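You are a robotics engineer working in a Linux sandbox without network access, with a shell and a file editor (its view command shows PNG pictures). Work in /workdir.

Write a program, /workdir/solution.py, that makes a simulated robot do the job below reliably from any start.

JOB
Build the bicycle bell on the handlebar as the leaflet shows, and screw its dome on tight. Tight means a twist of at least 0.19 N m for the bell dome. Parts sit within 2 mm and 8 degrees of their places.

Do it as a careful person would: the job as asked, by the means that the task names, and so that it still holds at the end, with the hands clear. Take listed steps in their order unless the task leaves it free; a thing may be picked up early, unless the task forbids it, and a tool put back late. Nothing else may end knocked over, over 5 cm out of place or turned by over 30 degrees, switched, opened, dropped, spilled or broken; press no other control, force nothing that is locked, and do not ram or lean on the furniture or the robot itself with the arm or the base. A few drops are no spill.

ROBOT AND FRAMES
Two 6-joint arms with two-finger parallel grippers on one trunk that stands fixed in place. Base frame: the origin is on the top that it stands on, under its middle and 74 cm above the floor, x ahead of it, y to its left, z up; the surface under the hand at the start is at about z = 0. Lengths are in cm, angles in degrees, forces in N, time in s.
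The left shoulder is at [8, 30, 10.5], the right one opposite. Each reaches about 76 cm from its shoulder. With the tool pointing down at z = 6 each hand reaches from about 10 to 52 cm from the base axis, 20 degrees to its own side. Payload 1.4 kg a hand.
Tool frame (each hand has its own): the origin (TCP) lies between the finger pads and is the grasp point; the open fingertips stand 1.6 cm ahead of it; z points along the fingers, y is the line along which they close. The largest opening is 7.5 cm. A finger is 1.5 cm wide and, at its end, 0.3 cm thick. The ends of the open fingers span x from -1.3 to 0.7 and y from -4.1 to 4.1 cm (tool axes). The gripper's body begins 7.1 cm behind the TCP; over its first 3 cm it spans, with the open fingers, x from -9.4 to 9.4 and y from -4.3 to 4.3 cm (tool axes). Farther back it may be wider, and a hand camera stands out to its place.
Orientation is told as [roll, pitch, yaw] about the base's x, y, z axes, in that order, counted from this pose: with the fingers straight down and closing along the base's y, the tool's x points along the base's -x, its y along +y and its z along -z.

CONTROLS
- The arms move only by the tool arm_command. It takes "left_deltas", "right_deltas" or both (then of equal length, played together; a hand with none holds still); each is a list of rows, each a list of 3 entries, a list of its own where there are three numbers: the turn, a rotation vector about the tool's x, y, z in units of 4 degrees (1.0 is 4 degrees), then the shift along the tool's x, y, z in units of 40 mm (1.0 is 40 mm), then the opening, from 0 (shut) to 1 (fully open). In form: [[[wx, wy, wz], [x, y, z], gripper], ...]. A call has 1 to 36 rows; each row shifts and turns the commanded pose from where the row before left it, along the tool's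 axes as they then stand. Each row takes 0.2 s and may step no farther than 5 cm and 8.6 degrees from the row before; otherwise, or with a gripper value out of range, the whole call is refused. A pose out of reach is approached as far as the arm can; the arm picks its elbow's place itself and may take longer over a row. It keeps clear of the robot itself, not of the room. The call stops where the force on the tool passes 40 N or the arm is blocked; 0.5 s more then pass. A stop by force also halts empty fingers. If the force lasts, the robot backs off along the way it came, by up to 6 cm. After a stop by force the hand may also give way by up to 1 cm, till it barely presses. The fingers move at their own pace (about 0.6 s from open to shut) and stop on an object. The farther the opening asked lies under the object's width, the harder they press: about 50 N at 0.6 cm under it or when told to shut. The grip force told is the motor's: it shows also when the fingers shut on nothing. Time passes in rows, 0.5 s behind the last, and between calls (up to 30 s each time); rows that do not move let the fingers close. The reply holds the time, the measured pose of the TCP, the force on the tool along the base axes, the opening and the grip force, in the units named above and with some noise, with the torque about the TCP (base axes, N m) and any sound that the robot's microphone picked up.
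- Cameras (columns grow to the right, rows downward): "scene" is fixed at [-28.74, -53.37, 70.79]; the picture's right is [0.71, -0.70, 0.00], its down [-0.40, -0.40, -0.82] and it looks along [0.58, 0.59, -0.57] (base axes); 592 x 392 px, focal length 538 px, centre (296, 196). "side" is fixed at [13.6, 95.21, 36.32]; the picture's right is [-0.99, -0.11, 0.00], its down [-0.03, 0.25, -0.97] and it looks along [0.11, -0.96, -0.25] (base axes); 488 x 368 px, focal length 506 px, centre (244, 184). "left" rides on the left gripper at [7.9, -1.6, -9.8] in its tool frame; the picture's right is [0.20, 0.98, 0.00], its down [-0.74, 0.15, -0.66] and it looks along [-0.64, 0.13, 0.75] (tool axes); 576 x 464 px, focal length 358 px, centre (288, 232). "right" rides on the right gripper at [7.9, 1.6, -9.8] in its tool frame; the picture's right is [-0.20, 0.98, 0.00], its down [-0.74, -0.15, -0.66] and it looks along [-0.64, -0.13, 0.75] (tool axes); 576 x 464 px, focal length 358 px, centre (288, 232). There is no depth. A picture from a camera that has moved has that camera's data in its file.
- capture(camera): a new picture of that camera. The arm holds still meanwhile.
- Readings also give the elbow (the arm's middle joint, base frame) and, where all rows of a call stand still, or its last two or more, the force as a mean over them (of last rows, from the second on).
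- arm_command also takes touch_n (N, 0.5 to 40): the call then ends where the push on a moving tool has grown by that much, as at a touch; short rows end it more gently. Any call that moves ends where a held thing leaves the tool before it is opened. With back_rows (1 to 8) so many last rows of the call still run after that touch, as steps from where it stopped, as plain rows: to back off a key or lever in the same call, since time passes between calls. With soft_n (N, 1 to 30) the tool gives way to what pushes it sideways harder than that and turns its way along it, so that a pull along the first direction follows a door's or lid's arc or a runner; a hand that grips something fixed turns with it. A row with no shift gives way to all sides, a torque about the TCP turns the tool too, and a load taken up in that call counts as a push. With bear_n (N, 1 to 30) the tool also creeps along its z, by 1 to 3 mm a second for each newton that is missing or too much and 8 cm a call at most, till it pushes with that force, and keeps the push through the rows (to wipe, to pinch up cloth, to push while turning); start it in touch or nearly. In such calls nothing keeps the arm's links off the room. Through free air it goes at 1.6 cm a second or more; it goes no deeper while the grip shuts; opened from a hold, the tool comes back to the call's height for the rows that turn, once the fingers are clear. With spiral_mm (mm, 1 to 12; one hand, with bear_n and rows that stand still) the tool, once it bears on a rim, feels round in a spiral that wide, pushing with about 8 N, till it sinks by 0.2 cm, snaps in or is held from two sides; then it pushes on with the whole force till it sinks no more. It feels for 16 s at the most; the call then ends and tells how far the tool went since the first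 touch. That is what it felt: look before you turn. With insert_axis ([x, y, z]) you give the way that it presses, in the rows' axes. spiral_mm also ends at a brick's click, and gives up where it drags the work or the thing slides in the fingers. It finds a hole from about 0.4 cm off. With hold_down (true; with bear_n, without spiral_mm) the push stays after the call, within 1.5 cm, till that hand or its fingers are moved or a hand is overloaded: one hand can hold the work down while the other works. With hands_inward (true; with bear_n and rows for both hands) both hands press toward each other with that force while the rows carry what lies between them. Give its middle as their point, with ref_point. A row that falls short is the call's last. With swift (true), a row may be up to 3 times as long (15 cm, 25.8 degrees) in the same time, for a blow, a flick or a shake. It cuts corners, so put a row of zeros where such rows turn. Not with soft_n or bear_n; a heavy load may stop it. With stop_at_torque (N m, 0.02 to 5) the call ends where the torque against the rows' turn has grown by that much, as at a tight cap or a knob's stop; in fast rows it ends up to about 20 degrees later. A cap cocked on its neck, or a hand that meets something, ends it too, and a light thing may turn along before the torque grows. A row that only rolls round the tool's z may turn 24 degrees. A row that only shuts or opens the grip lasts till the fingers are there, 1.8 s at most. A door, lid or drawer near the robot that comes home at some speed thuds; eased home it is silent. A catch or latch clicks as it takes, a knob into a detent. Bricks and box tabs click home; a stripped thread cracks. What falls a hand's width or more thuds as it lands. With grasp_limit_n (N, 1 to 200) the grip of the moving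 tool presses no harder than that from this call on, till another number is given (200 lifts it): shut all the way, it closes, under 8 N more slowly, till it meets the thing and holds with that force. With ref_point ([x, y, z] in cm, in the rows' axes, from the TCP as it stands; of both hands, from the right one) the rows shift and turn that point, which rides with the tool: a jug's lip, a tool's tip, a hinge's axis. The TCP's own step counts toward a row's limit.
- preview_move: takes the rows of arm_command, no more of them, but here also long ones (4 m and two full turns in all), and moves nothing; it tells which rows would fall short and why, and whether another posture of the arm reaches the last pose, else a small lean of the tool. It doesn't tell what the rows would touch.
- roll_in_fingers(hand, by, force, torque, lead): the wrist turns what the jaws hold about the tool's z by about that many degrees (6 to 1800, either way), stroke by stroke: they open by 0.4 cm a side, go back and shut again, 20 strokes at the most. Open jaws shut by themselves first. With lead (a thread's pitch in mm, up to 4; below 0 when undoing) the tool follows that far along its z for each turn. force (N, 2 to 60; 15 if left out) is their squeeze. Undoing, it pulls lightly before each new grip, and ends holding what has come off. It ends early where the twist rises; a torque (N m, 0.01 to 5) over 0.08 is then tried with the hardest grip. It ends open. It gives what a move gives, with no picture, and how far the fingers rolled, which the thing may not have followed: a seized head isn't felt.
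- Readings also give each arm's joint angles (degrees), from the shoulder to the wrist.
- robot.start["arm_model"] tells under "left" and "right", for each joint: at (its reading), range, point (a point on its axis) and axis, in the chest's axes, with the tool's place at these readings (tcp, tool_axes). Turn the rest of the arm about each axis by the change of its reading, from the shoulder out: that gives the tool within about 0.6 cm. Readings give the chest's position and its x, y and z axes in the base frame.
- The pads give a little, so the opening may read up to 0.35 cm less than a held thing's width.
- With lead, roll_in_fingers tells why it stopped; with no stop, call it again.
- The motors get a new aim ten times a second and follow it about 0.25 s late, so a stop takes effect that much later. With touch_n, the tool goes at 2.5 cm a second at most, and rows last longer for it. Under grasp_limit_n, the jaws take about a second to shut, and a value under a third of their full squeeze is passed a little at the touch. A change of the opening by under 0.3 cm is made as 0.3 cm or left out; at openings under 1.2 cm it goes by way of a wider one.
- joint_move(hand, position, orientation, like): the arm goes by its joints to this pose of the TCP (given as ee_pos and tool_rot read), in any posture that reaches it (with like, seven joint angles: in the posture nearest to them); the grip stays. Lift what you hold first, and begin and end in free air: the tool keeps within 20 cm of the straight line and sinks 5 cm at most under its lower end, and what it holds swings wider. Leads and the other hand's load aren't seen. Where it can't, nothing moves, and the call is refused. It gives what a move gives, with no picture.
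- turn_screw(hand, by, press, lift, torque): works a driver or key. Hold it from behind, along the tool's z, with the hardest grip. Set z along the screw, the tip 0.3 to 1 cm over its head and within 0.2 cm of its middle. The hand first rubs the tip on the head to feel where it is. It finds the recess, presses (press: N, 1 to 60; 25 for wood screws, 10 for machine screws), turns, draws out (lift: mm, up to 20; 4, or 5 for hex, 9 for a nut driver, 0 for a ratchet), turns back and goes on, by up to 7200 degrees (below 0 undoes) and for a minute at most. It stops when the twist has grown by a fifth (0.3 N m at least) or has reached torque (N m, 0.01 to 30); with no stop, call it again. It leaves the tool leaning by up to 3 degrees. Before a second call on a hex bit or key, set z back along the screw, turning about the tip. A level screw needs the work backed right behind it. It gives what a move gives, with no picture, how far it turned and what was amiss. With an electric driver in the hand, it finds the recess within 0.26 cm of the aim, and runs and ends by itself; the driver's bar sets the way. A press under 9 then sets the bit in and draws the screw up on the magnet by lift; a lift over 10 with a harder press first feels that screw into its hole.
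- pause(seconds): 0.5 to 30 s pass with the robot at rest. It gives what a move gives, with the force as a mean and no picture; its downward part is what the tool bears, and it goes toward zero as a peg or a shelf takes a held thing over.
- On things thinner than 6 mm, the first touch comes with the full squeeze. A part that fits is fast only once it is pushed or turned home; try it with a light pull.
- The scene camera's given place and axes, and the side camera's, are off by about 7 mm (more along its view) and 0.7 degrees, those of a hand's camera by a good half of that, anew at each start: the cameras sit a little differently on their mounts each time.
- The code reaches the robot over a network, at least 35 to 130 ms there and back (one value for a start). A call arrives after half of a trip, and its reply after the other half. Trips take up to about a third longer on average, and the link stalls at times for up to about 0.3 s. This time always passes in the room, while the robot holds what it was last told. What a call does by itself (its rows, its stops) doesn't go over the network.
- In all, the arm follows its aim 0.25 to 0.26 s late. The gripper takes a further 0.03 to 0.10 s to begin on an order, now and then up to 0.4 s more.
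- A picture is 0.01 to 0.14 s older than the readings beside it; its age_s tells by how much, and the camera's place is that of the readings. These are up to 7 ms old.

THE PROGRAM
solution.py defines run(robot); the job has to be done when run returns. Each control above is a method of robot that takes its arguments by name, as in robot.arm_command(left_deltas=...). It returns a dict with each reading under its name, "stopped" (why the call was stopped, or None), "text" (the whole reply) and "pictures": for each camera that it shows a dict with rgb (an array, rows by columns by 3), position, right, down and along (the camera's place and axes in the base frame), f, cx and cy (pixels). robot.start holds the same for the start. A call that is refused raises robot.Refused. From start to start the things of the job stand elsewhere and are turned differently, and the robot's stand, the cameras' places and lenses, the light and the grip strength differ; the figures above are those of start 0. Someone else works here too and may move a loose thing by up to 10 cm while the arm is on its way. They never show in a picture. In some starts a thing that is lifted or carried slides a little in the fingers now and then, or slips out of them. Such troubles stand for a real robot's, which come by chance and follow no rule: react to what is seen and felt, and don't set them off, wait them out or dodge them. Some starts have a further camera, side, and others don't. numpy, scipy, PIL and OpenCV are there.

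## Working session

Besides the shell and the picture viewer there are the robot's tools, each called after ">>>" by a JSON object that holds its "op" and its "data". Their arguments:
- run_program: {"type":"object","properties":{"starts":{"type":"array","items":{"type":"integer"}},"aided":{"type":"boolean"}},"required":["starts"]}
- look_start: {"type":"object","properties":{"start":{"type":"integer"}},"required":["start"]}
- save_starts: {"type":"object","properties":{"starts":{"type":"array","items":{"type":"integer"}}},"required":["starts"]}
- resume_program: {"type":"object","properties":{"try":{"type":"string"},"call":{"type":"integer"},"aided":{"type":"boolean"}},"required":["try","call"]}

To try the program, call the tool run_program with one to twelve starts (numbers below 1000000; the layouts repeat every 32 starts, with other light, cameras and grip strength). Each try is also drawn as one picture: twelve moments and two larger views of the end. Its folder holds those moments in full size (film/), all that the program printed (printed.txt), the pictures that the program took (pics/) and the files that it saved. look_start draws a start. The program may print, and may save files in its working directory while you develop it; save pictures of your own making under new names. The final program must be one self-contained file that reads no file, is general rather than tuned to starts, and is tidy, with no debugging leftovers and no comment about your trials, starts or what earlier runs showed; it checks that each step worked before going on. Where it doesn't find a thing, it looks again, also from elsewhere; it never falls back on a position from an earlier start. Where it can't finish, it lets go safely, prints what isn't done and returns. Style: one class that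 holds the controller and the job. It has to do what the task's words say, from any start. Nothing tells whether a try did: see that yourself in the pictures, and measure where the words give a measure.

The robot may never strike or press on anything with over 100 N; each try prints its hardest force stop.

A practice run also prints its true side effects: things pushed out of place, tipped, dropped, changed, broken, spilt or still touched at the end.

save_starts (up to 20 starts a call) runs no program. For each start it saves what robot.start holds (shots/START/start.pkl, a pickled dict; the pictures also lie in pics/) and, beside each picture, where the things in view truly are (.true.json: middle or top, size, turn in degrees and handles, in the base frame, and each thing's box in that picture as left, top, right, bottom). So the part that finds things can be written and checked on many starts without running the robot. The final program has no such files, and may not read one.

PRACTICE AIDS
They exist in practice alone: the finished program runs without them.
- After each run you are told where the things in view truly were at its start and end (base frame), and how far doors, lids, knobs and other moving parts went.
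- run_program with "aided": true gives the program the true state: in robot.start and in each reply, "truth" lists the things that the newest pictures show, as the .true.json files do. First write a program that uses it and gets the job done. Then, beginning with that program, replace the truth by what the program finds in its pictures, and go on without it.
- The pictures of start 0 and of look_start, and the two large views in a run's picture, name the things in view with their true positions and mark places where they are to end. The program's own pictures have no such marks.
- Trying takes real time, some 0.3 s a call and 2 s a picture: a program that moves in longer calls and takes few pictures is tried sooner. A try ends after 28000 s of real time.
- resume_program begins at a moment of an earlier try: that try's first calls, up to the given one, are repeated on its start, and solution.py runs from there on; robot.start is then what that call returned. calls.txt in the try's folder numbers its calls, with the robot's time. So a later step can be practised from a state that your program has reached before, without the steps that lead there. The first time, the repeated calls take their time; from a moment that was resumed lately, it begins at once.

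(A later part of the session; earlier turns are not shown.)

```bash
cd /workdir/dev; head -c 29000 p5_job.py
```

```text
# ------------------------------------------------------------------------------------------------ job

import sys; sys.path.insert(0, '/workdir/dev'); np.set_printoptions(linewidth=200, suppress=True, precision=2)  # dbg
HOVER = 3.5  # how high over a grasp or a seat the hand stops to look
PARKING = (17, -15, 14)  # the stance of an idle hand
OPEN_HAND = finger_shape(WIDEST)
STEP = .22  # the length of a step when feeling downward
PULL = np.array([1, 1, 1, .25, .25, 0])  # how far the command is led aside meanwhile, at the most
SLACK, RELEASE = 1., .45  # how much wider than a part the fingers open to take it and to leave it


class Trouble(Exception):
    """A step didn't come off."""


class BellBuilder:
    """Moves the two arms, keeps track of where things are, and builds the bell."""

    def __init__(self, robot):
        self.robot = robot
        self.reading = robot.start
        self.arms = {hand: arm_model(robot.start, hand) for hand in HANDS}
        self.places = {}
        self.seated = []
        self.sightings = []
        self.fixtures = shape(
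            prism(oblong(150, 150), -5, 0, 'plain', step=50), disc(6.5, 0, 12, 'plain'), disc(3.5, 12, 90, 'plain'),
            *[disc(6, 0, 35, 'plain', arm.foot[:2]) for arm in self.arms.values()])
        self.table = np.mgrid[0:60:3, -57:48:3, 1:2].reshape(3, -1).T
        self.unseen = np.ones(len(self.table))

    def say(self, *a): print(f'{self.reading["time_s"]:6.1f} #{getattr(self.robot, "n", 0)}', *[np.round(x, 2) if isinstance(x, (float, np.floating, np.ndarray)) else x for x in a])  # dbg
    # -- moving

    def joints(self, hand):
        return np.array(self.reading[hand + '_joint angles'])[JOINTS]

    def width(self, hand):
        return self.reading[hand + '_gripper_width']

    def correction(self, hand, q):
        """From where the tool is read to where it truly is, at these joint readings."""
        arm = self.arms[hand]
        return arm.drift @ forward(arm, q + arm.offsets)[0] @ inv(forward(arm, q)[0])

    def tool(self, hand):
        return self.correction(hand, self.joints(hand)) @ read_tool(self.reading, hand)

    def rows(self, hand, path):
        arm = self.arms[hand]
        aims = inv(self.correction(hand, inverse(arm, path)[0] - arm.offsets)) @ path
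        steps = twist(inv(np.concatenate([[read_tool(self.reading, hand)], aims[:-1]])) @ aims) / 4
        return [[step[:3].tolist(), step[3:].tolist(), arm.opening / WIDEST] for step in steps]

    def command(self, hand, rows, **options):
        self.reading = self.robot.arm_command(**{hand + '_deltas': rows}, **options)
        return self.reading['stopped']

    def stay(self, hand, count=1, **options):
        return self.command(hand, [[[0, 0, 0], [0, 0, 0], self.arms[hand].opening / WIDEST]] * count, **options)

    def follow(self, hand, path):
        self.arms[hand].parked = False
        for first in range(0, len(path), 36):
            if self.command(hand, self.rows(hand, path[first:first + 36])):
                raise Trouble(f'the {hand} arm was stopped: {self.reading["stopped"]}')

    def move(self, hand, goal, step=1.):
        self.follow(hand, between(self.tool(hand), goal, step))

    def settle(self, hand, goal, within=.05, tries=4):
        """Moves to a pose, and makes up for what the soft joints leave."""
        for _ in range(tries):
            self.move(hand, goal, .6)
            miss = gap(goal, self.tool(hand))
            if norm(miss[3:5]) < within and abs(miss[5]) < 1.5 * within and norm(miss[:3]) < 1:
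                break
        if norm(miss[3:]) > 2 * within: self.say('settle', _, miss)  # dbg

    def lower(self, hand, goal, past=0.):
        """Comes down onto a pose, or so far past it, in small steps; the joints stick if they have to reverse.

        Where the hand bears on something first, it eases off, and True is returned.
        """
        pull, lag = np.zeros(6), 0
        log = []  # dbg
        while lag < 2:
            here = self.tool(hand)
            miss = gap(goal, here)
            if miss[5] > past - .05:
                self.say('lower free', miss, np.array(log).T)  # dbg
                return False
            step = np.clip(pull + miss / 2, -PULL, PULL) - pull
            pull, step[5] = pull + step, max(.6 * (miss[5] - past) - .04, -STEP)
            self.move(hand, nudged(here, step))
            sunk = (here - self.tool(hand))[2, 3]
            lag -= step[5] + sunk
            log.append((sunk, self.reading[hand + '_force'][2]))  # dbg
            if sunk < .06 and self.reading[hand + '_force'][2] > 3.5:
                break
        self.say('lower bears', gap(goal, self.tool(hand)), np.array(log).T)  # dbg
        self.move(hand, shifted(self.tool(hand), Z * (lag - .1)))
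        return True

    def grip(self, hand, opening, **options):
        self.arms[hand].opening = min(opening, WIDEST)
        self.stay(hand, **options)

    def placed(self, *but):
        return [(SHAPES[name], T) for name, T in self.places.items() if name not in but]

    def obstacles(self, hand, *but):
        other = HANDS[hand == 'left']
        idle = shape(disc(9, 0, 40, 'plain', step=9)), pose(shift=carry(self.stance(other, *PARKING), [0, 0, TIP]))
        return [(self.fixtures, np.eye(4)), idle, *self.placed(*but)]

    def room(self, hand, tools, opening, *but, enough=3.):
        """How far a hand in these poses keeps from everything else, beyond a margin that grows from the fingertips."""
        points = hull_points(opening)
        margin = np.interp(TIP - points[:, 2], (0, 1, 3, 8), (0, .2, .25, .7))
        return clearance(carry(tools, points), self.obstacles(hand, *but), enough, margin)

    def raised(self, hand, T, height):
        """T lifted to this height, if lower, and leaning outward as far as the arm needs for that."""
        arm = self.arms[hand]
        outward = unit((T[:3, 3] - arm.foot) * [1, 1, 0])
        leans = np.outer(np.arange(0, 44, 4), np.cross(outward, Z))
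        poses = nudged(T, np.c_[leans, np.tile(Z * max(height - T[2, 3], 0), (len(leans), 1))])
        q, spare = inverse(arm, poses)
        best = np.minimum(spare, 2).argmax()
        return poses[best], q[best]

    def travel(self, hand, goal):
        """Goes to a pose in free air by the lowest way that keeps clear."""
        arm, routes = self.arms[hand], []
        arm.drift = np.eye(4)
        here = self.tool(hand)
        for height in (0, 6, 9, 13, 16, 20):
            (a, q_a), (b, q_b) = self.raised(hand, here, height), self.raised(hand, goal, height)
            way = forward(arm, np.linspace(q_a, q_b, 41))[0]
            size = np.abs(twist(inv(way[:-1]) @ way[1:]))
            count = int(40 * max(norm(size[:, :3], axis=1).max() / 7, norm(size[:, 3:], axis=1).max() / 3.5)) + 1
            way = forward(arm, np.linspace(q_a, q_b, count + 1)[1:])[0]
            path = np.concatenate([between(here, a, 1.5), way, between(b, goal, 1.5)])
            probes = np.concatenate([between(p, q, 1.) for p, q in zip([here, *path], path)])
            room = self.room(hand, probes, max(arm.opening, self.width(hand)))
            if arm.held:
                load = carry(probes @ arm.held.T, SHAPES[arm.held.name].points[::15])
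                room = np.minimum(room, clearance(load, self.obstacles(hand)))
            from_end = np.minimum(*(norm(probes[:, :3, 3] - T[:3, 3], axis=1) * .3 + end
                                    for T, end in ((here, room[0]), (goal, room[-1]))))
            routes.append((np.minimum(room - np.minimum(from_end - .2, 2), 0).min(), -height, path))
            if routes[-1][0] == 0:
                break
        if max(r[0] for r in routes) < -.5: self.say('tight route', np.array([r[0] for r in routes]))  # dbg
        self.follow(hand, max(routes, key=lambda route: route[:2])[2])

    def stance(self, hand, radius, bearing, height, lean=0, roll=0):
        """A tool pose told from the arm's foot; bearing and roll count toward the robot's middle."""
        foot = self.arms[hand].foot
        inward = -np.sign(foot[1])
        return (pose(Z * bearing * inward, foot) @ pose(-Y * lean, [radius, 0, height])
                @ pose(Z * roll * inward) @ DOWN)

    def park(self, hand):
        if not self.arms[hand].parked:
            self.travel(hand, self.stance(hand, *PARKING))
            self.arms[hand].parked = True

    def go(self, hand, goal):
        """Travels with one hand, the other being out of the way."""
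        self.park(HANDS[hand == 'left'])
        self.travel(hand, goal)

    # -- looking

    def look(self, hand):
        pic = picture(self.robot.capture(camera=hand)['pictures'][hand])
        pic.hand, pic.q, pic.read = hand, self.joints(hand), read_tool(self.reading, hand)
        pic.fingers = finger_shape(self.width(hand))
        return self.repose(pic)

    def repose(self, pic):
        """Brings the place of a picture's camera up to date with the calibration."""
        pic.tool = self.correction(pic.hand, pic.q) @ pic.read
        pic.T, pic.screens = pic.tool @ self.arms[pic.hand].mount, [(pic.fingers, pic.tool)]
        return pic

    def sight(self, name, pic):
        """Looks for the bell or the board in a picture, and keeps what it shows for the calibration."""
        for blob in blobs(pic, name)[:1]:
            found = search(name, pic, blob, UPRIGHT, 0, [3, 3, 10, 3, 3, 2])
            if found.match > LOOKS[name].match and found.share > .3:
                doubt = 9 * inv(found.sureness + .01 * np.eye(6)) + np.diag(np.square([.3, .3, .3, .12, .12, .12]))
                self.sightings.append(NS(name=name, hand=pic.hand, q=pic.q, merit=found.match * found.share,
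                                         T=inv(self.correction(pic.hand, pic.q)) @ found.T,
                                         weight=np.linalg.cholesky(inv(doubt)).T))

    def calibrate(self):
        """Finds the joints' zero errors under which the bell and the board show level, and the bell at one place."""
        def misses(unknown):
            self.arms['left'].offsets, self.arms['right'].offsets = unknown[:6], unknown[6:12]
            self.places['bell'] = pose(Z * unknown[12], [*unknown[13:], TABLE_TO_FLOOR])
            out = [unknown[:12]]
            for seen in self.sightings:
                T = self.correction(seen.hand, seen.q) @ seen.T
                if seen.name == 'board':
                    self.places['board'] = pose(Z * heading(T[:3, 0]), T[:3, 3] * [1, 1, 0])
                miss = seen.weight @ gap(self.places[seen.name], T)
                out.append(miss / (1 + miss @ miss / 16) ** .4)
            return np.concatenate(out)

        self.sightings.sort(key=lambda seen: seen.merit)
        bell = [seen.T for seen in self.sightings if seen.name == 'bell'][-1]
        guess = np.r_[np.zeros(12), heading(bell[:3, 0]), bell[:2, 3]]
        misses(least_squares(misses, guess, xtol=1e-3, ftol=1e-3).x)

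    def floor(self, name, spot):
        """The height of what a part at this spot would lie on."""
        if name in STANDS and 'board' in self.places:
            if norm(np.abs(carry(inv(self.places['board']), spot)[:2]) - STANDS[name][:2]) < 1.5:
                return STANDS[name][2]
        heights = np.arange(0, 2.2, .05)
        column = (spot * [1, 1, 0] + np.outer(heights, Z))[:, None]
        return heights[clearance(column, self.placed('leaflet', *PARTS)) < .02].max(initial=0)

    def grounded(self, name, T, way=Z):
        """T set level if it nearly is, and moved along this way till the part rests on what is under it."""
        if angle(T[:3, 2], Z) < 5:
            T = pose(Z * heading(T[:3, 0]), T[:3, 3])
        over = carry(T, SHAPES[name].corners)[:, 2].min() - self.floor(name, T[:3, 3])
        return shifted(T, -way * over / way[2])

    def spot(self, name, pic):
        """Looks for a loose part anywhere in a picture."""
        others, finds = self.placed(name, 'board'), []
        for blob in blobs(pic, name)[:6]:
            if not hidden([(self.fixtures, np.eye(4)), *others], pic.T[:3, 3], blob.spot[None] + Z * .3, .25)[0]:
                finds += [search(name, pic, blob, rest, self.floor(name, blob.spot), [4, 4, 15, 2, 2, .4], others)
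                          for rest in LOOKS[name].rests]
                best = max(finds, key=lambda found: found.match * np.sqrt(found.share))
                if best.match * np.sqrt(best.share) > LOOKS[name].match:
                    self.places[name] = self.grounded(name, best.T, best.T[:3, 3] - pic.T[:3, 3])
                    self.say('spotted', name, best.match, best.share, twist(best.T))  # dbg
                    return True

    def in_view(self, hand, tool):
        """How well the hand's camera would show each point of the table from this pose."""
        lens = self.arms[hand].lens
        lens.T = tool @ self.arms[hand].mount
        shown = framed(lens, project(lens, self.table), 30)
        shown[shown] = ~hidden([(OPEN_HAND, tool), *self.placed(*PARTS, 'board')], lens.T[:3, 3], self.table[shown], .8)
        return shown * np.minimum(26 / norm(self.table - lens.T[:3, 3], axis=1), 1) ** 3

    def find(self, names, doubt):
        """Looks about until these parts are spotted, first where the doubt about the table is greatest."""
        views = []
        for hand in HANDS:
            tools = np.array([self.stance(hand, radius, bearing, height, lean, roll)
                              for (radius, height, lean), bearing, roll in product(
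                                  ((19, 13, 0), (27, 12, 0), (35, 10, 0), (43, 11, 20), (50, 12, 35)),
                                  range(-45, 91, 15), (-80, 0, 80))])
            tools = tools[(inverse(self.arms[hand], tools)[1] > 3) & (self.room(hand, tools, WIDEST) > 2)]
            views += [NS(hand=hand, tool=tool, shows=self.in_view(hand, tool)) for tool in tools]
        for _ in range(30):
            if all(name in self.places for name in names):
                return
            views.sort(key=lambda view: view.shows @ doubt * (.6 if self.arms[view.hand].parked else 1))
            view = views.pop()
            self.arms[view.hand].opening = WIDEST
            self.go(view.hand, view.tool)
            pic, doubt = self.look(view.hand), doubt * (1 - .85 * view.shows)
            for name in names:
                if name not in self.places:
                    self.spot(name, pic)
        raise Trouble('not found: ' + ', '.join(name for name in names if name not in self.places))

    def survey(self):
        """Measures the cameras' and the joints' errors, and finds everything."""
        for hand in HANDS:
            self.move(hand, shifted(self.tool(hand), [-10, 0, 3]), 3)
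        pics, outlooks = [], []
        for hand, arm in self.arms.items():
            self.go(hand, self.stance(hand, 25, 0, 24, 55))
            outlooks.append(self.look(hand))
            arm.mount, match = camera_on_tool(outlooks[-1])
            for radius, bearing, roll in ((24, 30, 0), (26, 60, 0), (30, 55, -70), (30, 35, 70), (28, 40, 110)):
                self.go(hand, self.stance(hand, radius, bearing, 15, 0, roll))
                pics.append(self.look(hand))
                for name in ('bell', 'board'):
                    self.sight(name, pics[-1])
        if not any(seen.name == 'bell' for seen in self.sightings):
            raise Trouble('not found: the base of the bell')
        self.calibrate()
        self.places['leaflet'] = find_leaflet(
            [picture(self.robot.start['pictures']['scene']), *map(self.repose, outlooks + pics)], self.places['bell'])
        for pic in pics:
            self.unseen *= 1 - .85 * self.in_view(pic.hand, pic.tool)
            for name in PARTS:
                if name not in self.places:
                    self.spot(name, pic)
        self.find(PARTS, self.unseen)

    # -- planning

    def efforts(self, hand, name, poses, slacks):
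        """How awkward each grasp is on a part in each of these poses, and the tool poses that go with them."""
        part, arm = PARTS[name], self.arms[hand]
        tools = (poses[:, None] @ pose(np.outer(part.alike, Z)))[:, :, None] @ part.grasps.tools
        tilt, effort = angle(tools[..., :3, 2], -Z), np.full(tools.shape[:3], np.inf)
        for width in set(part.grasps.widths):
            k = (tilt < 50) & (part.grasps.widths == width) & (norm(tools[..., :3, 3] - arm.foot, axis=-1) < 60)
            if k.any():
                spare = np.minimum(inverse(arm, tools[k])[1], inverse(arm, shifted(tools[k], Z * HOVER))[1])
                k[k], spare = spare > 2, spare[spare > 2]
                room = np.min([self.room(hand, tools[k], width + slack, name, enough=1.2) for slack in slacks], 0)
                effort[k] = 2 / spare + (tilt[k] / 35) ** 2 + np.exp(np.minimum(-room / .1, 20))
        best = effort.argmin(1)[:, None]
        return np.take_along_axis(effort, best, 1)[:, 0], np.take_along_axis(tools, best[..., None, None], 1)[:, 0]

    def free_spots(self, name):
        """Free spots on the table: two that both hands reach, and one for each."""
        spots = np.mgrid[10:44:1.5, -40:40:1.5, 0:1].reshape(3, -1).T
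        columns = spots[:, None] + np.outer((.5, 2, 5), Z)
        free = np.minimum(clearance(columns, self.placed(name), 12), norm(spots, axis=1) - 8)
        strain = [np.maximum(np.abs(norm(spots - arm.foot, axis=1) - 32) - 7, 0) for arm in self.arms.values()]
        chosen = []
        for needed in ((1, 1), (1, 1), (1, 0), (0, 1)):
            merit = np.sqrt(free.clip(0)) - .15 * (needed @ np.array(strain)) - .005 * np.abs(spots[:, 1])
            chosen.append(spots[merit.argmax()])
            free = free * (norm(spots - chosen[-1], axis=1) > 4)
        return chosen

    def plan(self, name):
        """The first leg of the easiest way to the seat; the part may be put down to be turned or to change hands."""
        part, here = PARTS[name], self.places[name]

        def rate(poses, *slacks):
            return [np.array(both) for both in zip(*(self.efforts(hand, name, np.array(poses), slacks) for hand in HANDS))]

        stops = [rate([here], SLACK), rate([self.places['bell'] @ part.seat], 0, RELEASE)]
        for detour in (False, True):
            if detour:
                rests = LOOKS[name].rests if here[2, 2] < .8 else [UPRIGHT]
                stops.append(rate([pose(Z * yaw, spot) @ lying(name, rest) for spot in self.free_spots(name)
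                                   for rest in rests
                                   for yaw in range(0, LOOKS[name].yaws if rest == UPRIGHT else 360, 30)], SLACK))
            effort, tools = (np.concatenate(rated, 1) for rated in zip(*stops))
            swapped = effort[:, :, None] + part.grasps.swap
            putting = swapped.min(-1)
            putting[:, 1] = np.where(part.grasps.seats, effort[:, 1], np.inf)
            to_go = np.where(np.arange(effort.shape[1]) == 1, 0, np.inf)
            for _ in range(3 * detour):
                to_go = np.minimum(to_go, 1 + (effort + (putting + to_go[:, None]).min(1, keepdims=True)).min((0, 2)))
            total = effort[:, :1] + putting + to_go[:, None]
            total[:, 0] = np.inf
            if total.min() < (100 if detour else 2.5):
                h, stop, g = np.unravel_index(total.argmin(), total.shape)
                self.say('plan', name, HANDS[h], 'stop', stop, 'total', total.min(), 'efforts', effort[h, 0, g], putting[h, stop, g], 'pick', twist(tools[h, 0, g] @ inv(DOWN)), 'put', twist(tools[h, stop, g] @ inv(DOWN)))  # dbg
                return NS(hand=HANDS[h], width=part.grasps.widths[g], grasp=part.grasps.tools[g], seats=stop == 1,
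                          taking=inv(here) @ tools[h, 0, g],
                          seat=inv(self.places['bell']) @ tools[h, 1, g] @ inv(part.grasps.tools[g]),
                          goal=tools[h, stop, swapped[h, stop, g].argmin()])
        raise Trouble(f'no way to take hold of the {name}')

    # -- handling

    def correct(self, pic, seen, known):
        """Takes the difference between where a thing is seen and where it is for the hand's error in this posture."""
        arm = self.arms[pic.hand]
        arm.drift = known @ inv(seen) @ arm.drift
        self.repose(pic)

    def anchor(self, name, pic, spread):
        """Corrects the hand's place by the bell or the board, if the picture shows enough of it."""
        held, known = self.arms[pic.hand].held, self.places[name]
        screens = self.placed('bell', 'board', 'leaflet') + ([(SHAPES[held.name], pic.tool @ held.T)] if held else [])
        found = max((fit(SHAPES[name], known, pic, spread, reaches, screens)
                     for reaches in (WIDE, (24, 18, 13) + WIDE)), key=lambda found: found.match)
        self.say('anchor', name, found.match, found.share, gap(found.T, known))  # dbg
        if found.match > LOOKS[name].match and found.share > .15:
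            self.correct(pic, found.T, known)
            return True

    def check_hold(self, pic):
        """Measures how the part sits in the fingers."""
        held = self.arms[pic.hand].held
        body = NS(**vars(SHAPES[held.name]))
        body.paint = body.paint * (body.paint != PAINTS.index('ivory'))  # it looks grey in the hand's shadow
        found = measure(body, pic, pic.tool @ held.T, [.5, 1, 2, .1, .03, .02], [2, 8, 5, .3, .04, .2],
                        self.placed('leaflet', 'board'), pic.tool[:3, :3])
        self.say('hold', held.name, found.note, gap(inv(pic.tool) @ found.T, held.T))  # dbg
        self.robot.show(pic, [(held.name, found.T), ('bell', self.places['bell'])], 'hold')  # dbg
        if found.match < .4 * LOOKS[held.name].match:
            raise Trouble(f'the {held.name} has slipped')
        held.T = inv(pic.tool) @ found.T

    def close_in(self, name):
        """Brings an open hand over a part, following it if it isn't where it was. Returns the leg of its way."""
        for _ in range(6):
            leg, before = self.plan(name), self.places[name]
            self.arms[leg.hand].opening = min(leg.width + SLACK, WIDEST)
            self.go(leg.hand, shifted(before @ leg.taking, Z * HOVER))
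            pic = self.look(leg.hand)
            for fixed in ('board', 'bell'):
                if fixed in self.places and clearance(before[None, :3, 3], [(SHAPES[fixed], self.places[fixed])], 6) < 6:
                    self.anchor(fixed, pic, [.05, .05, .7, .5, .5, .1])
            found = measure(SHAPES[name], pic, before, [1, 1, 10, 1, 1, .1], [8, 8, 10, 1, 1, .4],
                            self.placed(name, 'board'))
            self.say('hover', name, found.note, found.share, gap(found.T, before))  # dbg
            self.robot.show(pic, [(name, found.T)], 'hover')  # dbg
            if found.match > LOOKS[name].match:
                self.places[name] = self.grounded(name, found.T)
                self.correct(pic, pose(shift=found.T[:3, 3]), pose(shift=self.places[name][:3, 3]))
                miss = gap(self.places[name], before)
                room = self.room(leg.hand, self.places[name] @ leg.taking, leg.width + SLACK, name)
                if norm(miss[:3]) < 10 and norm(miss[3:]) < 1.5 and room > -.1:
                    return leg
            elif not self.spot(name, pic):
                self.find_again(name, before)
        raise Trouble(f'the {name} could not be measured')

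    def feel_height(self, name, leg):
        """Lets the open fingers down round a part till they touch, which tells its height and so its exact place."""
        hand, before = leg.hand, self.places[name]
        tools = shifted(before @ leg.taking, np.outer(np.arange(0, 1.8, .02), -Z))
        points = hull_points(self.width(hand))
        tips = carry(tools, points[points[:, 2] == TIP])
        touch = np.argmax(clearance(tips, self.obstacles(hand, name)) < 0)
        beside = clearance(carry(tools[touch], points), [(SHAPES[name], before)])
        self.move(hand, shifted(tools[0], Z * 1.5))
        if touch and self.room(hand, shifted(tools[touch], Z * .2), self.width(hand), name) > .1 and beside > .25:
            self.move(hand, shifted(tools[touch], Z * .7), .5)
            if self.lower(hand, tools[touch], .9):
                error = (tools[touch] - self.tool(hand))[2, 3]
                self.say('touch', touch * .02, error, 'drift', twist(self.arms[hand].drift))  # dbg
                self.arms[hand].drift = shifted(self.arms[hand].drift, Z * error * (abs(error) < .9))
            self.move(hand, shifted(tools[0], Z * 1.3), .5)
        pic = self.look(hand)
        found = measure(SHAPES[name], pic, before, [.5, .5, 5, .5, .5, .01], [8, 8, 5, .5, .5, .3],
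                        self.placed(name, 'board'))
        self.say('close', name, found.note, found.share, gap(found.T, before))  # dbg
        self.robot.show(pic, [(name, found.T)], 'close')  # dbg
        if found.match < .7 * LOOKS[name].match:
            raise Trouble(f'the {name} is not between the fingers')
        self.places[name] = found.T

    def pick(self, name):
        """Takes a part up, and returns the leg of its way that the grasp is meant for."""
        leg = self.close_in(name)
        self.feel_height(name, leg)
        hand, tool = leg.hand, self.places[name] @ leg.taking
        self.move(hand, shifted(tool, Z * .6))
        self.lower(hand, tool)
        self.grip(hand, max(leg.width - .9, 0))
        self.say('grip', self.width(hand), self.reading[hand + '_finger_force'], gap(tool, self.tool(hand)))  # dbg
        if abs(self.width(hand) + .15 - leg.width) > .3:
            raise Trouble(f'the fingers missed the {name}')
        off = twist(inv(self.tool(hand)) @ tool) * [0, 1, 0, 1, 0, 1]
        self.arms[hand].held = NS(name=name, T=pose(off[:3], off[3:]) @ inv(leg.grasp))
        del self.places[name]
        self.move(hand, shifted(tool, Z * HOVER), .7)
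        return leg

    def find_again(self, name, last):
        self.places.pop(name, None)
        self.find([name], .02 + np.exp(-norm(self.table - last[:3, 3], axis=1) / 7))

    def let_go(self, hand):
        arm = self.arms[hand]
        self.places[arm.held.name], arm.held = self.tool(hand) @ arm.held.T, None
        self.grip(hand, self.width(hand) + .15 + RELEASE)
        self.move(hand, shifted(self.tool(hand), Z * HOVER), .7)

    def put_down(self, leg):
        hand, held = leg.hand, self.arms[leg.hand].held
        self.go(hand, shifted(leg.goal, Z * HOVER))
        self.check_hold(self.look(hand))
        goal = shifted(leg.goal, -Z * carry(leg.goal @ held.T, SHAPES[held.name].corners)[:, 2].min())
        self.move(hand, shifted(goal, Z * .8))
        self.lower(hand, goal, 1.)
        self.let_go(hand)
        self.places[held.name] = self.grounded(held.name, self.places[held.name])

    def miss(self, hand, goal):
        """The step that takes the held part to a pose on the bell, in the bell's frame."""
        return gap(goal, inv(self.places['bell']) @ self.tool(hand) @ self.arms[hand].held.T)

    def line_up(self, hand, seat, height, within):
        """Brings the held part over its seat by sight, its underside at this height over the bell's floor."""
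        held, over = self.arms[hand].held, shifted(seat, Z * (height - seat[2, 3]))
        for _ in range(6):
            self.settle(hand, self.places['bell'] @ over @ inv(held.T), within * .7)
            pic = self.look(hand)
            if not self.anchor('bell', pic, [.5, .5, 1, .5, .5, .5]):
                raise Trouble('the base of the bell is not to be seen')
            self.check_hold(pic)
            miss = self.miss(hand, over)
            self.say('line up', height, miss)  # dbg
            if norm(miss[3:5]) < within and norm(miss[:3]) < 2:
                return
        if norm(miss[3:5]) > 2 * within or norm(miss[:3]) > 4:
            raise Trouble(f'the {held.name} could not be lined up')

    def seat(self, name, leg):
        hand, part = leg.hand, PARTS[name]
        seat = leg.seat
        self.go(hand, self.places['bell'] @ shifted(seat, Z * HOVER) @ leg.grasp)
        self.line_up(hand, seat, POST_TOP + .6, .2)
        self.line_up(hand, seat, part.entry + .3, .06)
        self.robot.snapshot(self)  # dbg
        self.lower(hand, self.places['bell'] @ seat @ inv(self.arms[hand].held.T), .5)
        self.say('lowered', self.miss(hand, seat))  # dbg
        if name == 'dome': self.check_hold(self.look(hand)); self.robot.snapshot(self); self.seated.append(name); return  # dbg
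        if self.miss(hand, seat)[5] < -.25:
            self.stay(hand, 2, bear_n=6, spiral_mm=2.5, insert_axis=(-Z @ self.tool(hand)[:3, :3]).tolist())
            self.say('spiral', self.miss(hand, seat), np.array(self.reading[hand + '_force']))  # dbg
        self.check_hold(self.look(hand))
        assert self.miss(hand, seat)[5] > -.6  # dbg
        self.let_go(hand)
        pic = self.look(hand)
        self.anchor('bell', pic, [.5, .5, 1, .5, .5, .5])
        found = measur
```

```bash
cd /workdir/dev; tail -c +28900 p5_job.py; echo ------; cat logged.py ed.py build.py e_dome.py calls.py par.sh t12.py
```

```text
ic = self.look(hand)
        self.anchor('bell', pic, [.5, .5, 1, .5, .5, .5])
        found = measure(SHAPES[name], pic, self.places['bell'] @ seat, [3, 3, 10, .03, .03, .1], [8, 8, 10, .3, .3, .5], self.placed(name))
        self.say('seated', name, found.note, gap(inv(self.places['bell']) @ found.T, seat))  # dbg
        self.robot.show(pic, [(name, found.T), ('bell', self.places['bell'])], 'seated')  # dbg
        self.places[name] = found.T
        self.seated.append(name)

    def build(self):
        if not self.places:  # dbg
            self.survey()  # dedent
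        for name in PARTS:
            while name not in self.seated:
                self.robot.snapshot(self)  # dbg
                leg = self.pick(name)
                if leg.seats:
                    self.seat(name, leg)
                else:
                    self.put_down(leg)


def run(robot):
    robot = __import__('logged').Logged(robot, globals())  # dbg
    try:  # dbg
        BellBuilder(robot).build()  # dedent
    finally: robot.save()  # dbg
------
import pickle,time,cv2,numpy as np
from types import SimpleNamespace as NS
from mont import mont
from geo import overlay
class Logged:
    """dev wrapper: keeps every capture with the reading before it"""
    def __init__(s,r,G=None): s.r=r;s.start=r.start;s.last=r.start;s.log=[];s.Refused=r.Refused;s.tag='';s.truth=None;s.n=0;s.G=G;s.ims=[];s.calls=[]
    def __getattr__(s,name):
        def call(**kw):
            out=getattr(s.r,name)(**kw);s.n+=1
            s.calls.append((name,kw,{k:v for k,v in out.items()}))
            if name=='capture':
                s.truth=out.get('truth');s.rgb=out['pictures'][kw['camera']]['rgb']
            elif name!='preview_move':
                s.last=out;notes=[l for l in out['text'].split('\n') if l.split(':')[0] not in out and l.strip()]
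                if notes or out['stopped']: print(f'   [{s.n} {name}]',out['stopped'],notes)
            return out
        return call
    def show(s,pic,things,label):
        G=s.G;placed=[(G['SHAPES'][n],T) for n,T in things];pts=[]
        for i,(m,T) in enumerate(placed):
            pts.append((G['edges'](m,T,pic,placed[:i]+placed[i+1:],stride=3).pixels,(0,255,0) if i==0 else (255,0,255)))
        c=G['carry'](things[0][1],placed[0][0].corners).mean(0)
        im=overlay(NS(rgb=((s.rgb/255.)**.7*255).astype(np.uint8)),pts,300,centre=G['project'](pic,c),r=3.8*pic.f/np.linalg.norm(c-pic.T[:3,3]))
        cv2.putText(im,f'{s.n} {label} {things[0][0]}',(3,14),0,.5,(0,255,255));s.ims.append(im)
    def snapshot(s,b): pickle.dump({k:v for k,v in vars(b).items() if k!='robot'},open(f'state{s.n}.pkl','wb'))
    def save(s):
        pickle.dump((s.start,s.calls),open('calls.pkl','wb'))
        for k in range(0,len(s.ims),24): mont(s.ims[k:k+24],6,f'show{k//24}.png')

def resumed(robot,G,path):
    r=Logged(robot,G);r.n=int(path.split('state')[-1][:-4]);b=object.__new__(G['BellBuilder']);vars(b).update(pickle.load(open(path,'rb')));b.robot=r
    return b
"""edit helpers: meth(name,text) replaces/adds a method in p5, sub(file,old,new)"""
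import re,glob
def path(k): return glob.glob(f'/workdir/dev/p{k}_*.py')[0]
def sub(k,old,new,count=1):
    s=open(path(k)).read();assert old in s,('missing',old);open(path(k),'w').write(s.replace(old,new) if count==0 else s.replace(old,new,count))
def span(s,name,ind):
    m=re.search(rf'^{ind}def {name}\(',s,re.M)
    if not m: return None
    n=re.search(rf'\n\n+(?={ind}(def |# -- )|\S)',s[m.start():])
    return m.start(),m.start()+(n.start() if n else len(s)-m.start())
def meth(text,after=None,k=5):
    text=text.strip('\n');ind=text[:len(text)-len(text.lstrip())];name=re.search(r'def (\w+)',text).group(1)
    s=open(path(k)).read();sp=span(s,name,ind)
    if sp: s=s[:sp[0]]+text+s[sp[1]:]
    else: e=span(s,after,ind)[1];s=s[:e]+('\n\n' if ind else '\n\n\n')+text+s[e:]
    open(path(k),'w').write(s)
def drop(name,k=5,ind='    '):
    s=open(path(k)).read();a,b=span(s,name,ind);open(path(k),'w').write(s[:a].rstrip('\n')+s[b:])
import sys,glob
src=''.join(open(f).read() for f in sorted(glob.glob('/workdir/dev/p[0-9]_*.py')))
if len(sys.argv)>1: src+='\n\n'+open(sys.argv[1]).read()
open('/workdir/solution.py','w').write(src);print(len(src.split('\n')),'lines')
def run(robot):
    b=__import__('logged').resumed(robot,globals(),'/workdir/runs/020_start59/state316.pkl');r=b.robot;h='right';b.reading=robot.start;b.arms[h].held=None
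    def hold(yaw): return b.places['bell']@pose(np.multiply.outer(yaw,Z),[0,0,1.45+TIP])@DOWN@pose(shift=[-.06,0,0])
    def yaw(): return heading((inv(b.places['bell'])@b.tool(h))[:3,1])-90
    def tell(tag):
        o=b.reading;T=inv(b.places['bell'])@b.tool(h)
        print(tag,T[:3,3],round(wrap(yaw()),1),'F',o[h+'_force'],'T',o[h+'_wrist_torque'],o[h+'_gripper_width'],o[h+'_finger_force'],{k:v for k,v in o.items() if k not in robot.start and k!='pictures' and 'left' not in k and k!='text'})
    try:
        b.arms[h].opening=6.5;b.settle(h,hold(yaw()));tell('start')
        ys=np.arange(-180,181,10);print(dict(zip(ys.tolist(),inverse(b.arms[h],hold(ys))[1].round().tolist())))
        b.follow(h,hold(np.arange(wrap(yaw()),140,7)));tell('back')
        b.grip(h,0,grasp_limit_n=15);b.stay(h,2);tell('grip')
        for a in (140,100,60,20):
            b.command(h,b.rows(h,hold(np.arange(a-8,a-41,-8))),stop_at_torque=.15);tell('run')
        b.grip(h,6.5);b.stay(h,2);b.follow(h,hold(np.arange(-20,140,7)));b.grip(h,0,grasp_limit_n=40);b.stay(h,2);tell('grip')
        for a in range(140,-40,-1):
            y=wrap(yaw());t=b.reading[h+'_wrist_torque'][2]
            b.command(h,b.rows(h,hold(np.array([y-(7 if t<.09 and a>133 else 2.)]))))
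            print(round(wrap(yaw()),1),b.reading[h+'_wrist_torque'][2],end=' | ')
            if 'crack' in b.reading['text'] or a<85: break
        tell('end');print(b.reading['text'][-200:])
    finally: r.save()
import pickle,sys,numpy as np,glob
np.set_printoptions(linewidth=220,suppress=True,precision=2)
st,C=pickle.load(open(glob.glob(f'/workdir/runs/{sys.argv[1]}*/calls.pkl')[0],'rb'))
for i in range(int(sys.argv[2]),min(int(sys.argv[3]),len(C))+1):
    n,kw,o=C[i-1]
    if n=='capture': print(i,n,kw['camera']);continue
    h=kw.get('hand') or ('left' if 'left_deltas' in kw else 'right');r=kw.get(h+'_deltas',[[[0]*3,[0]*3,0]])
    print(i,n[:4],h[0],len(r),np.sum([x[1] for x in r],0)*4,{k:v for k,v in kw.items() if 'deltas' not in k and k!='insert_axis'},o['time_s'],np.array(o[h+'_ee_pos']),np.array(o[h+'_tool_rot']),'F',np.array(o[h+'_force']),'T',np.array(o[h+'_wrist_torque']),o[h+'_gripper_width'],o[h+'_finger_force'],o['stopped'] or '')
export OMP_NUM_THREADS=1 OPENBLAS_NUM_THREADS=1; (python $1 0 $2 $3 > o0.txt 2>&1 & python $1 1 $2 $3 > o1.txt 2>&1; wait); cat o0.txt o1.txt
from t8 import *
for r in RUNS[int(sys.argv[1])::2]:
    if len(sys.argv)>2 and str(num(r)) not in sys.argv[2].split(','): continue
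    b,P=cal(r);b.places=pickle.load(open(f'cal/places{num(r)}.pkl','rb'));out=f'{num(r):2d} '
    for a in b.arms.values(): a.drift=np.eye(4)
    def say(*a):
        global out
        out+=f"| {a[1][:2]} {a[2][0]}{'*' if a[4]>1 else ' '} {a[6]:.1f}={a[8]:.1f}+{a[9]:.1f} y{a[13][2]:4.0f}"
    b.say=say
    for n in PARTS:
        if n not in b.places: b.places[n]=b.places['bell']@PARTS[n].seat;continue
        try: b.plan(n)
        except Trouble as e: out+=f'| {n} NONE'
        b.places[n]=b.places['bell']@PARTS[n].seat
    print(out)
```

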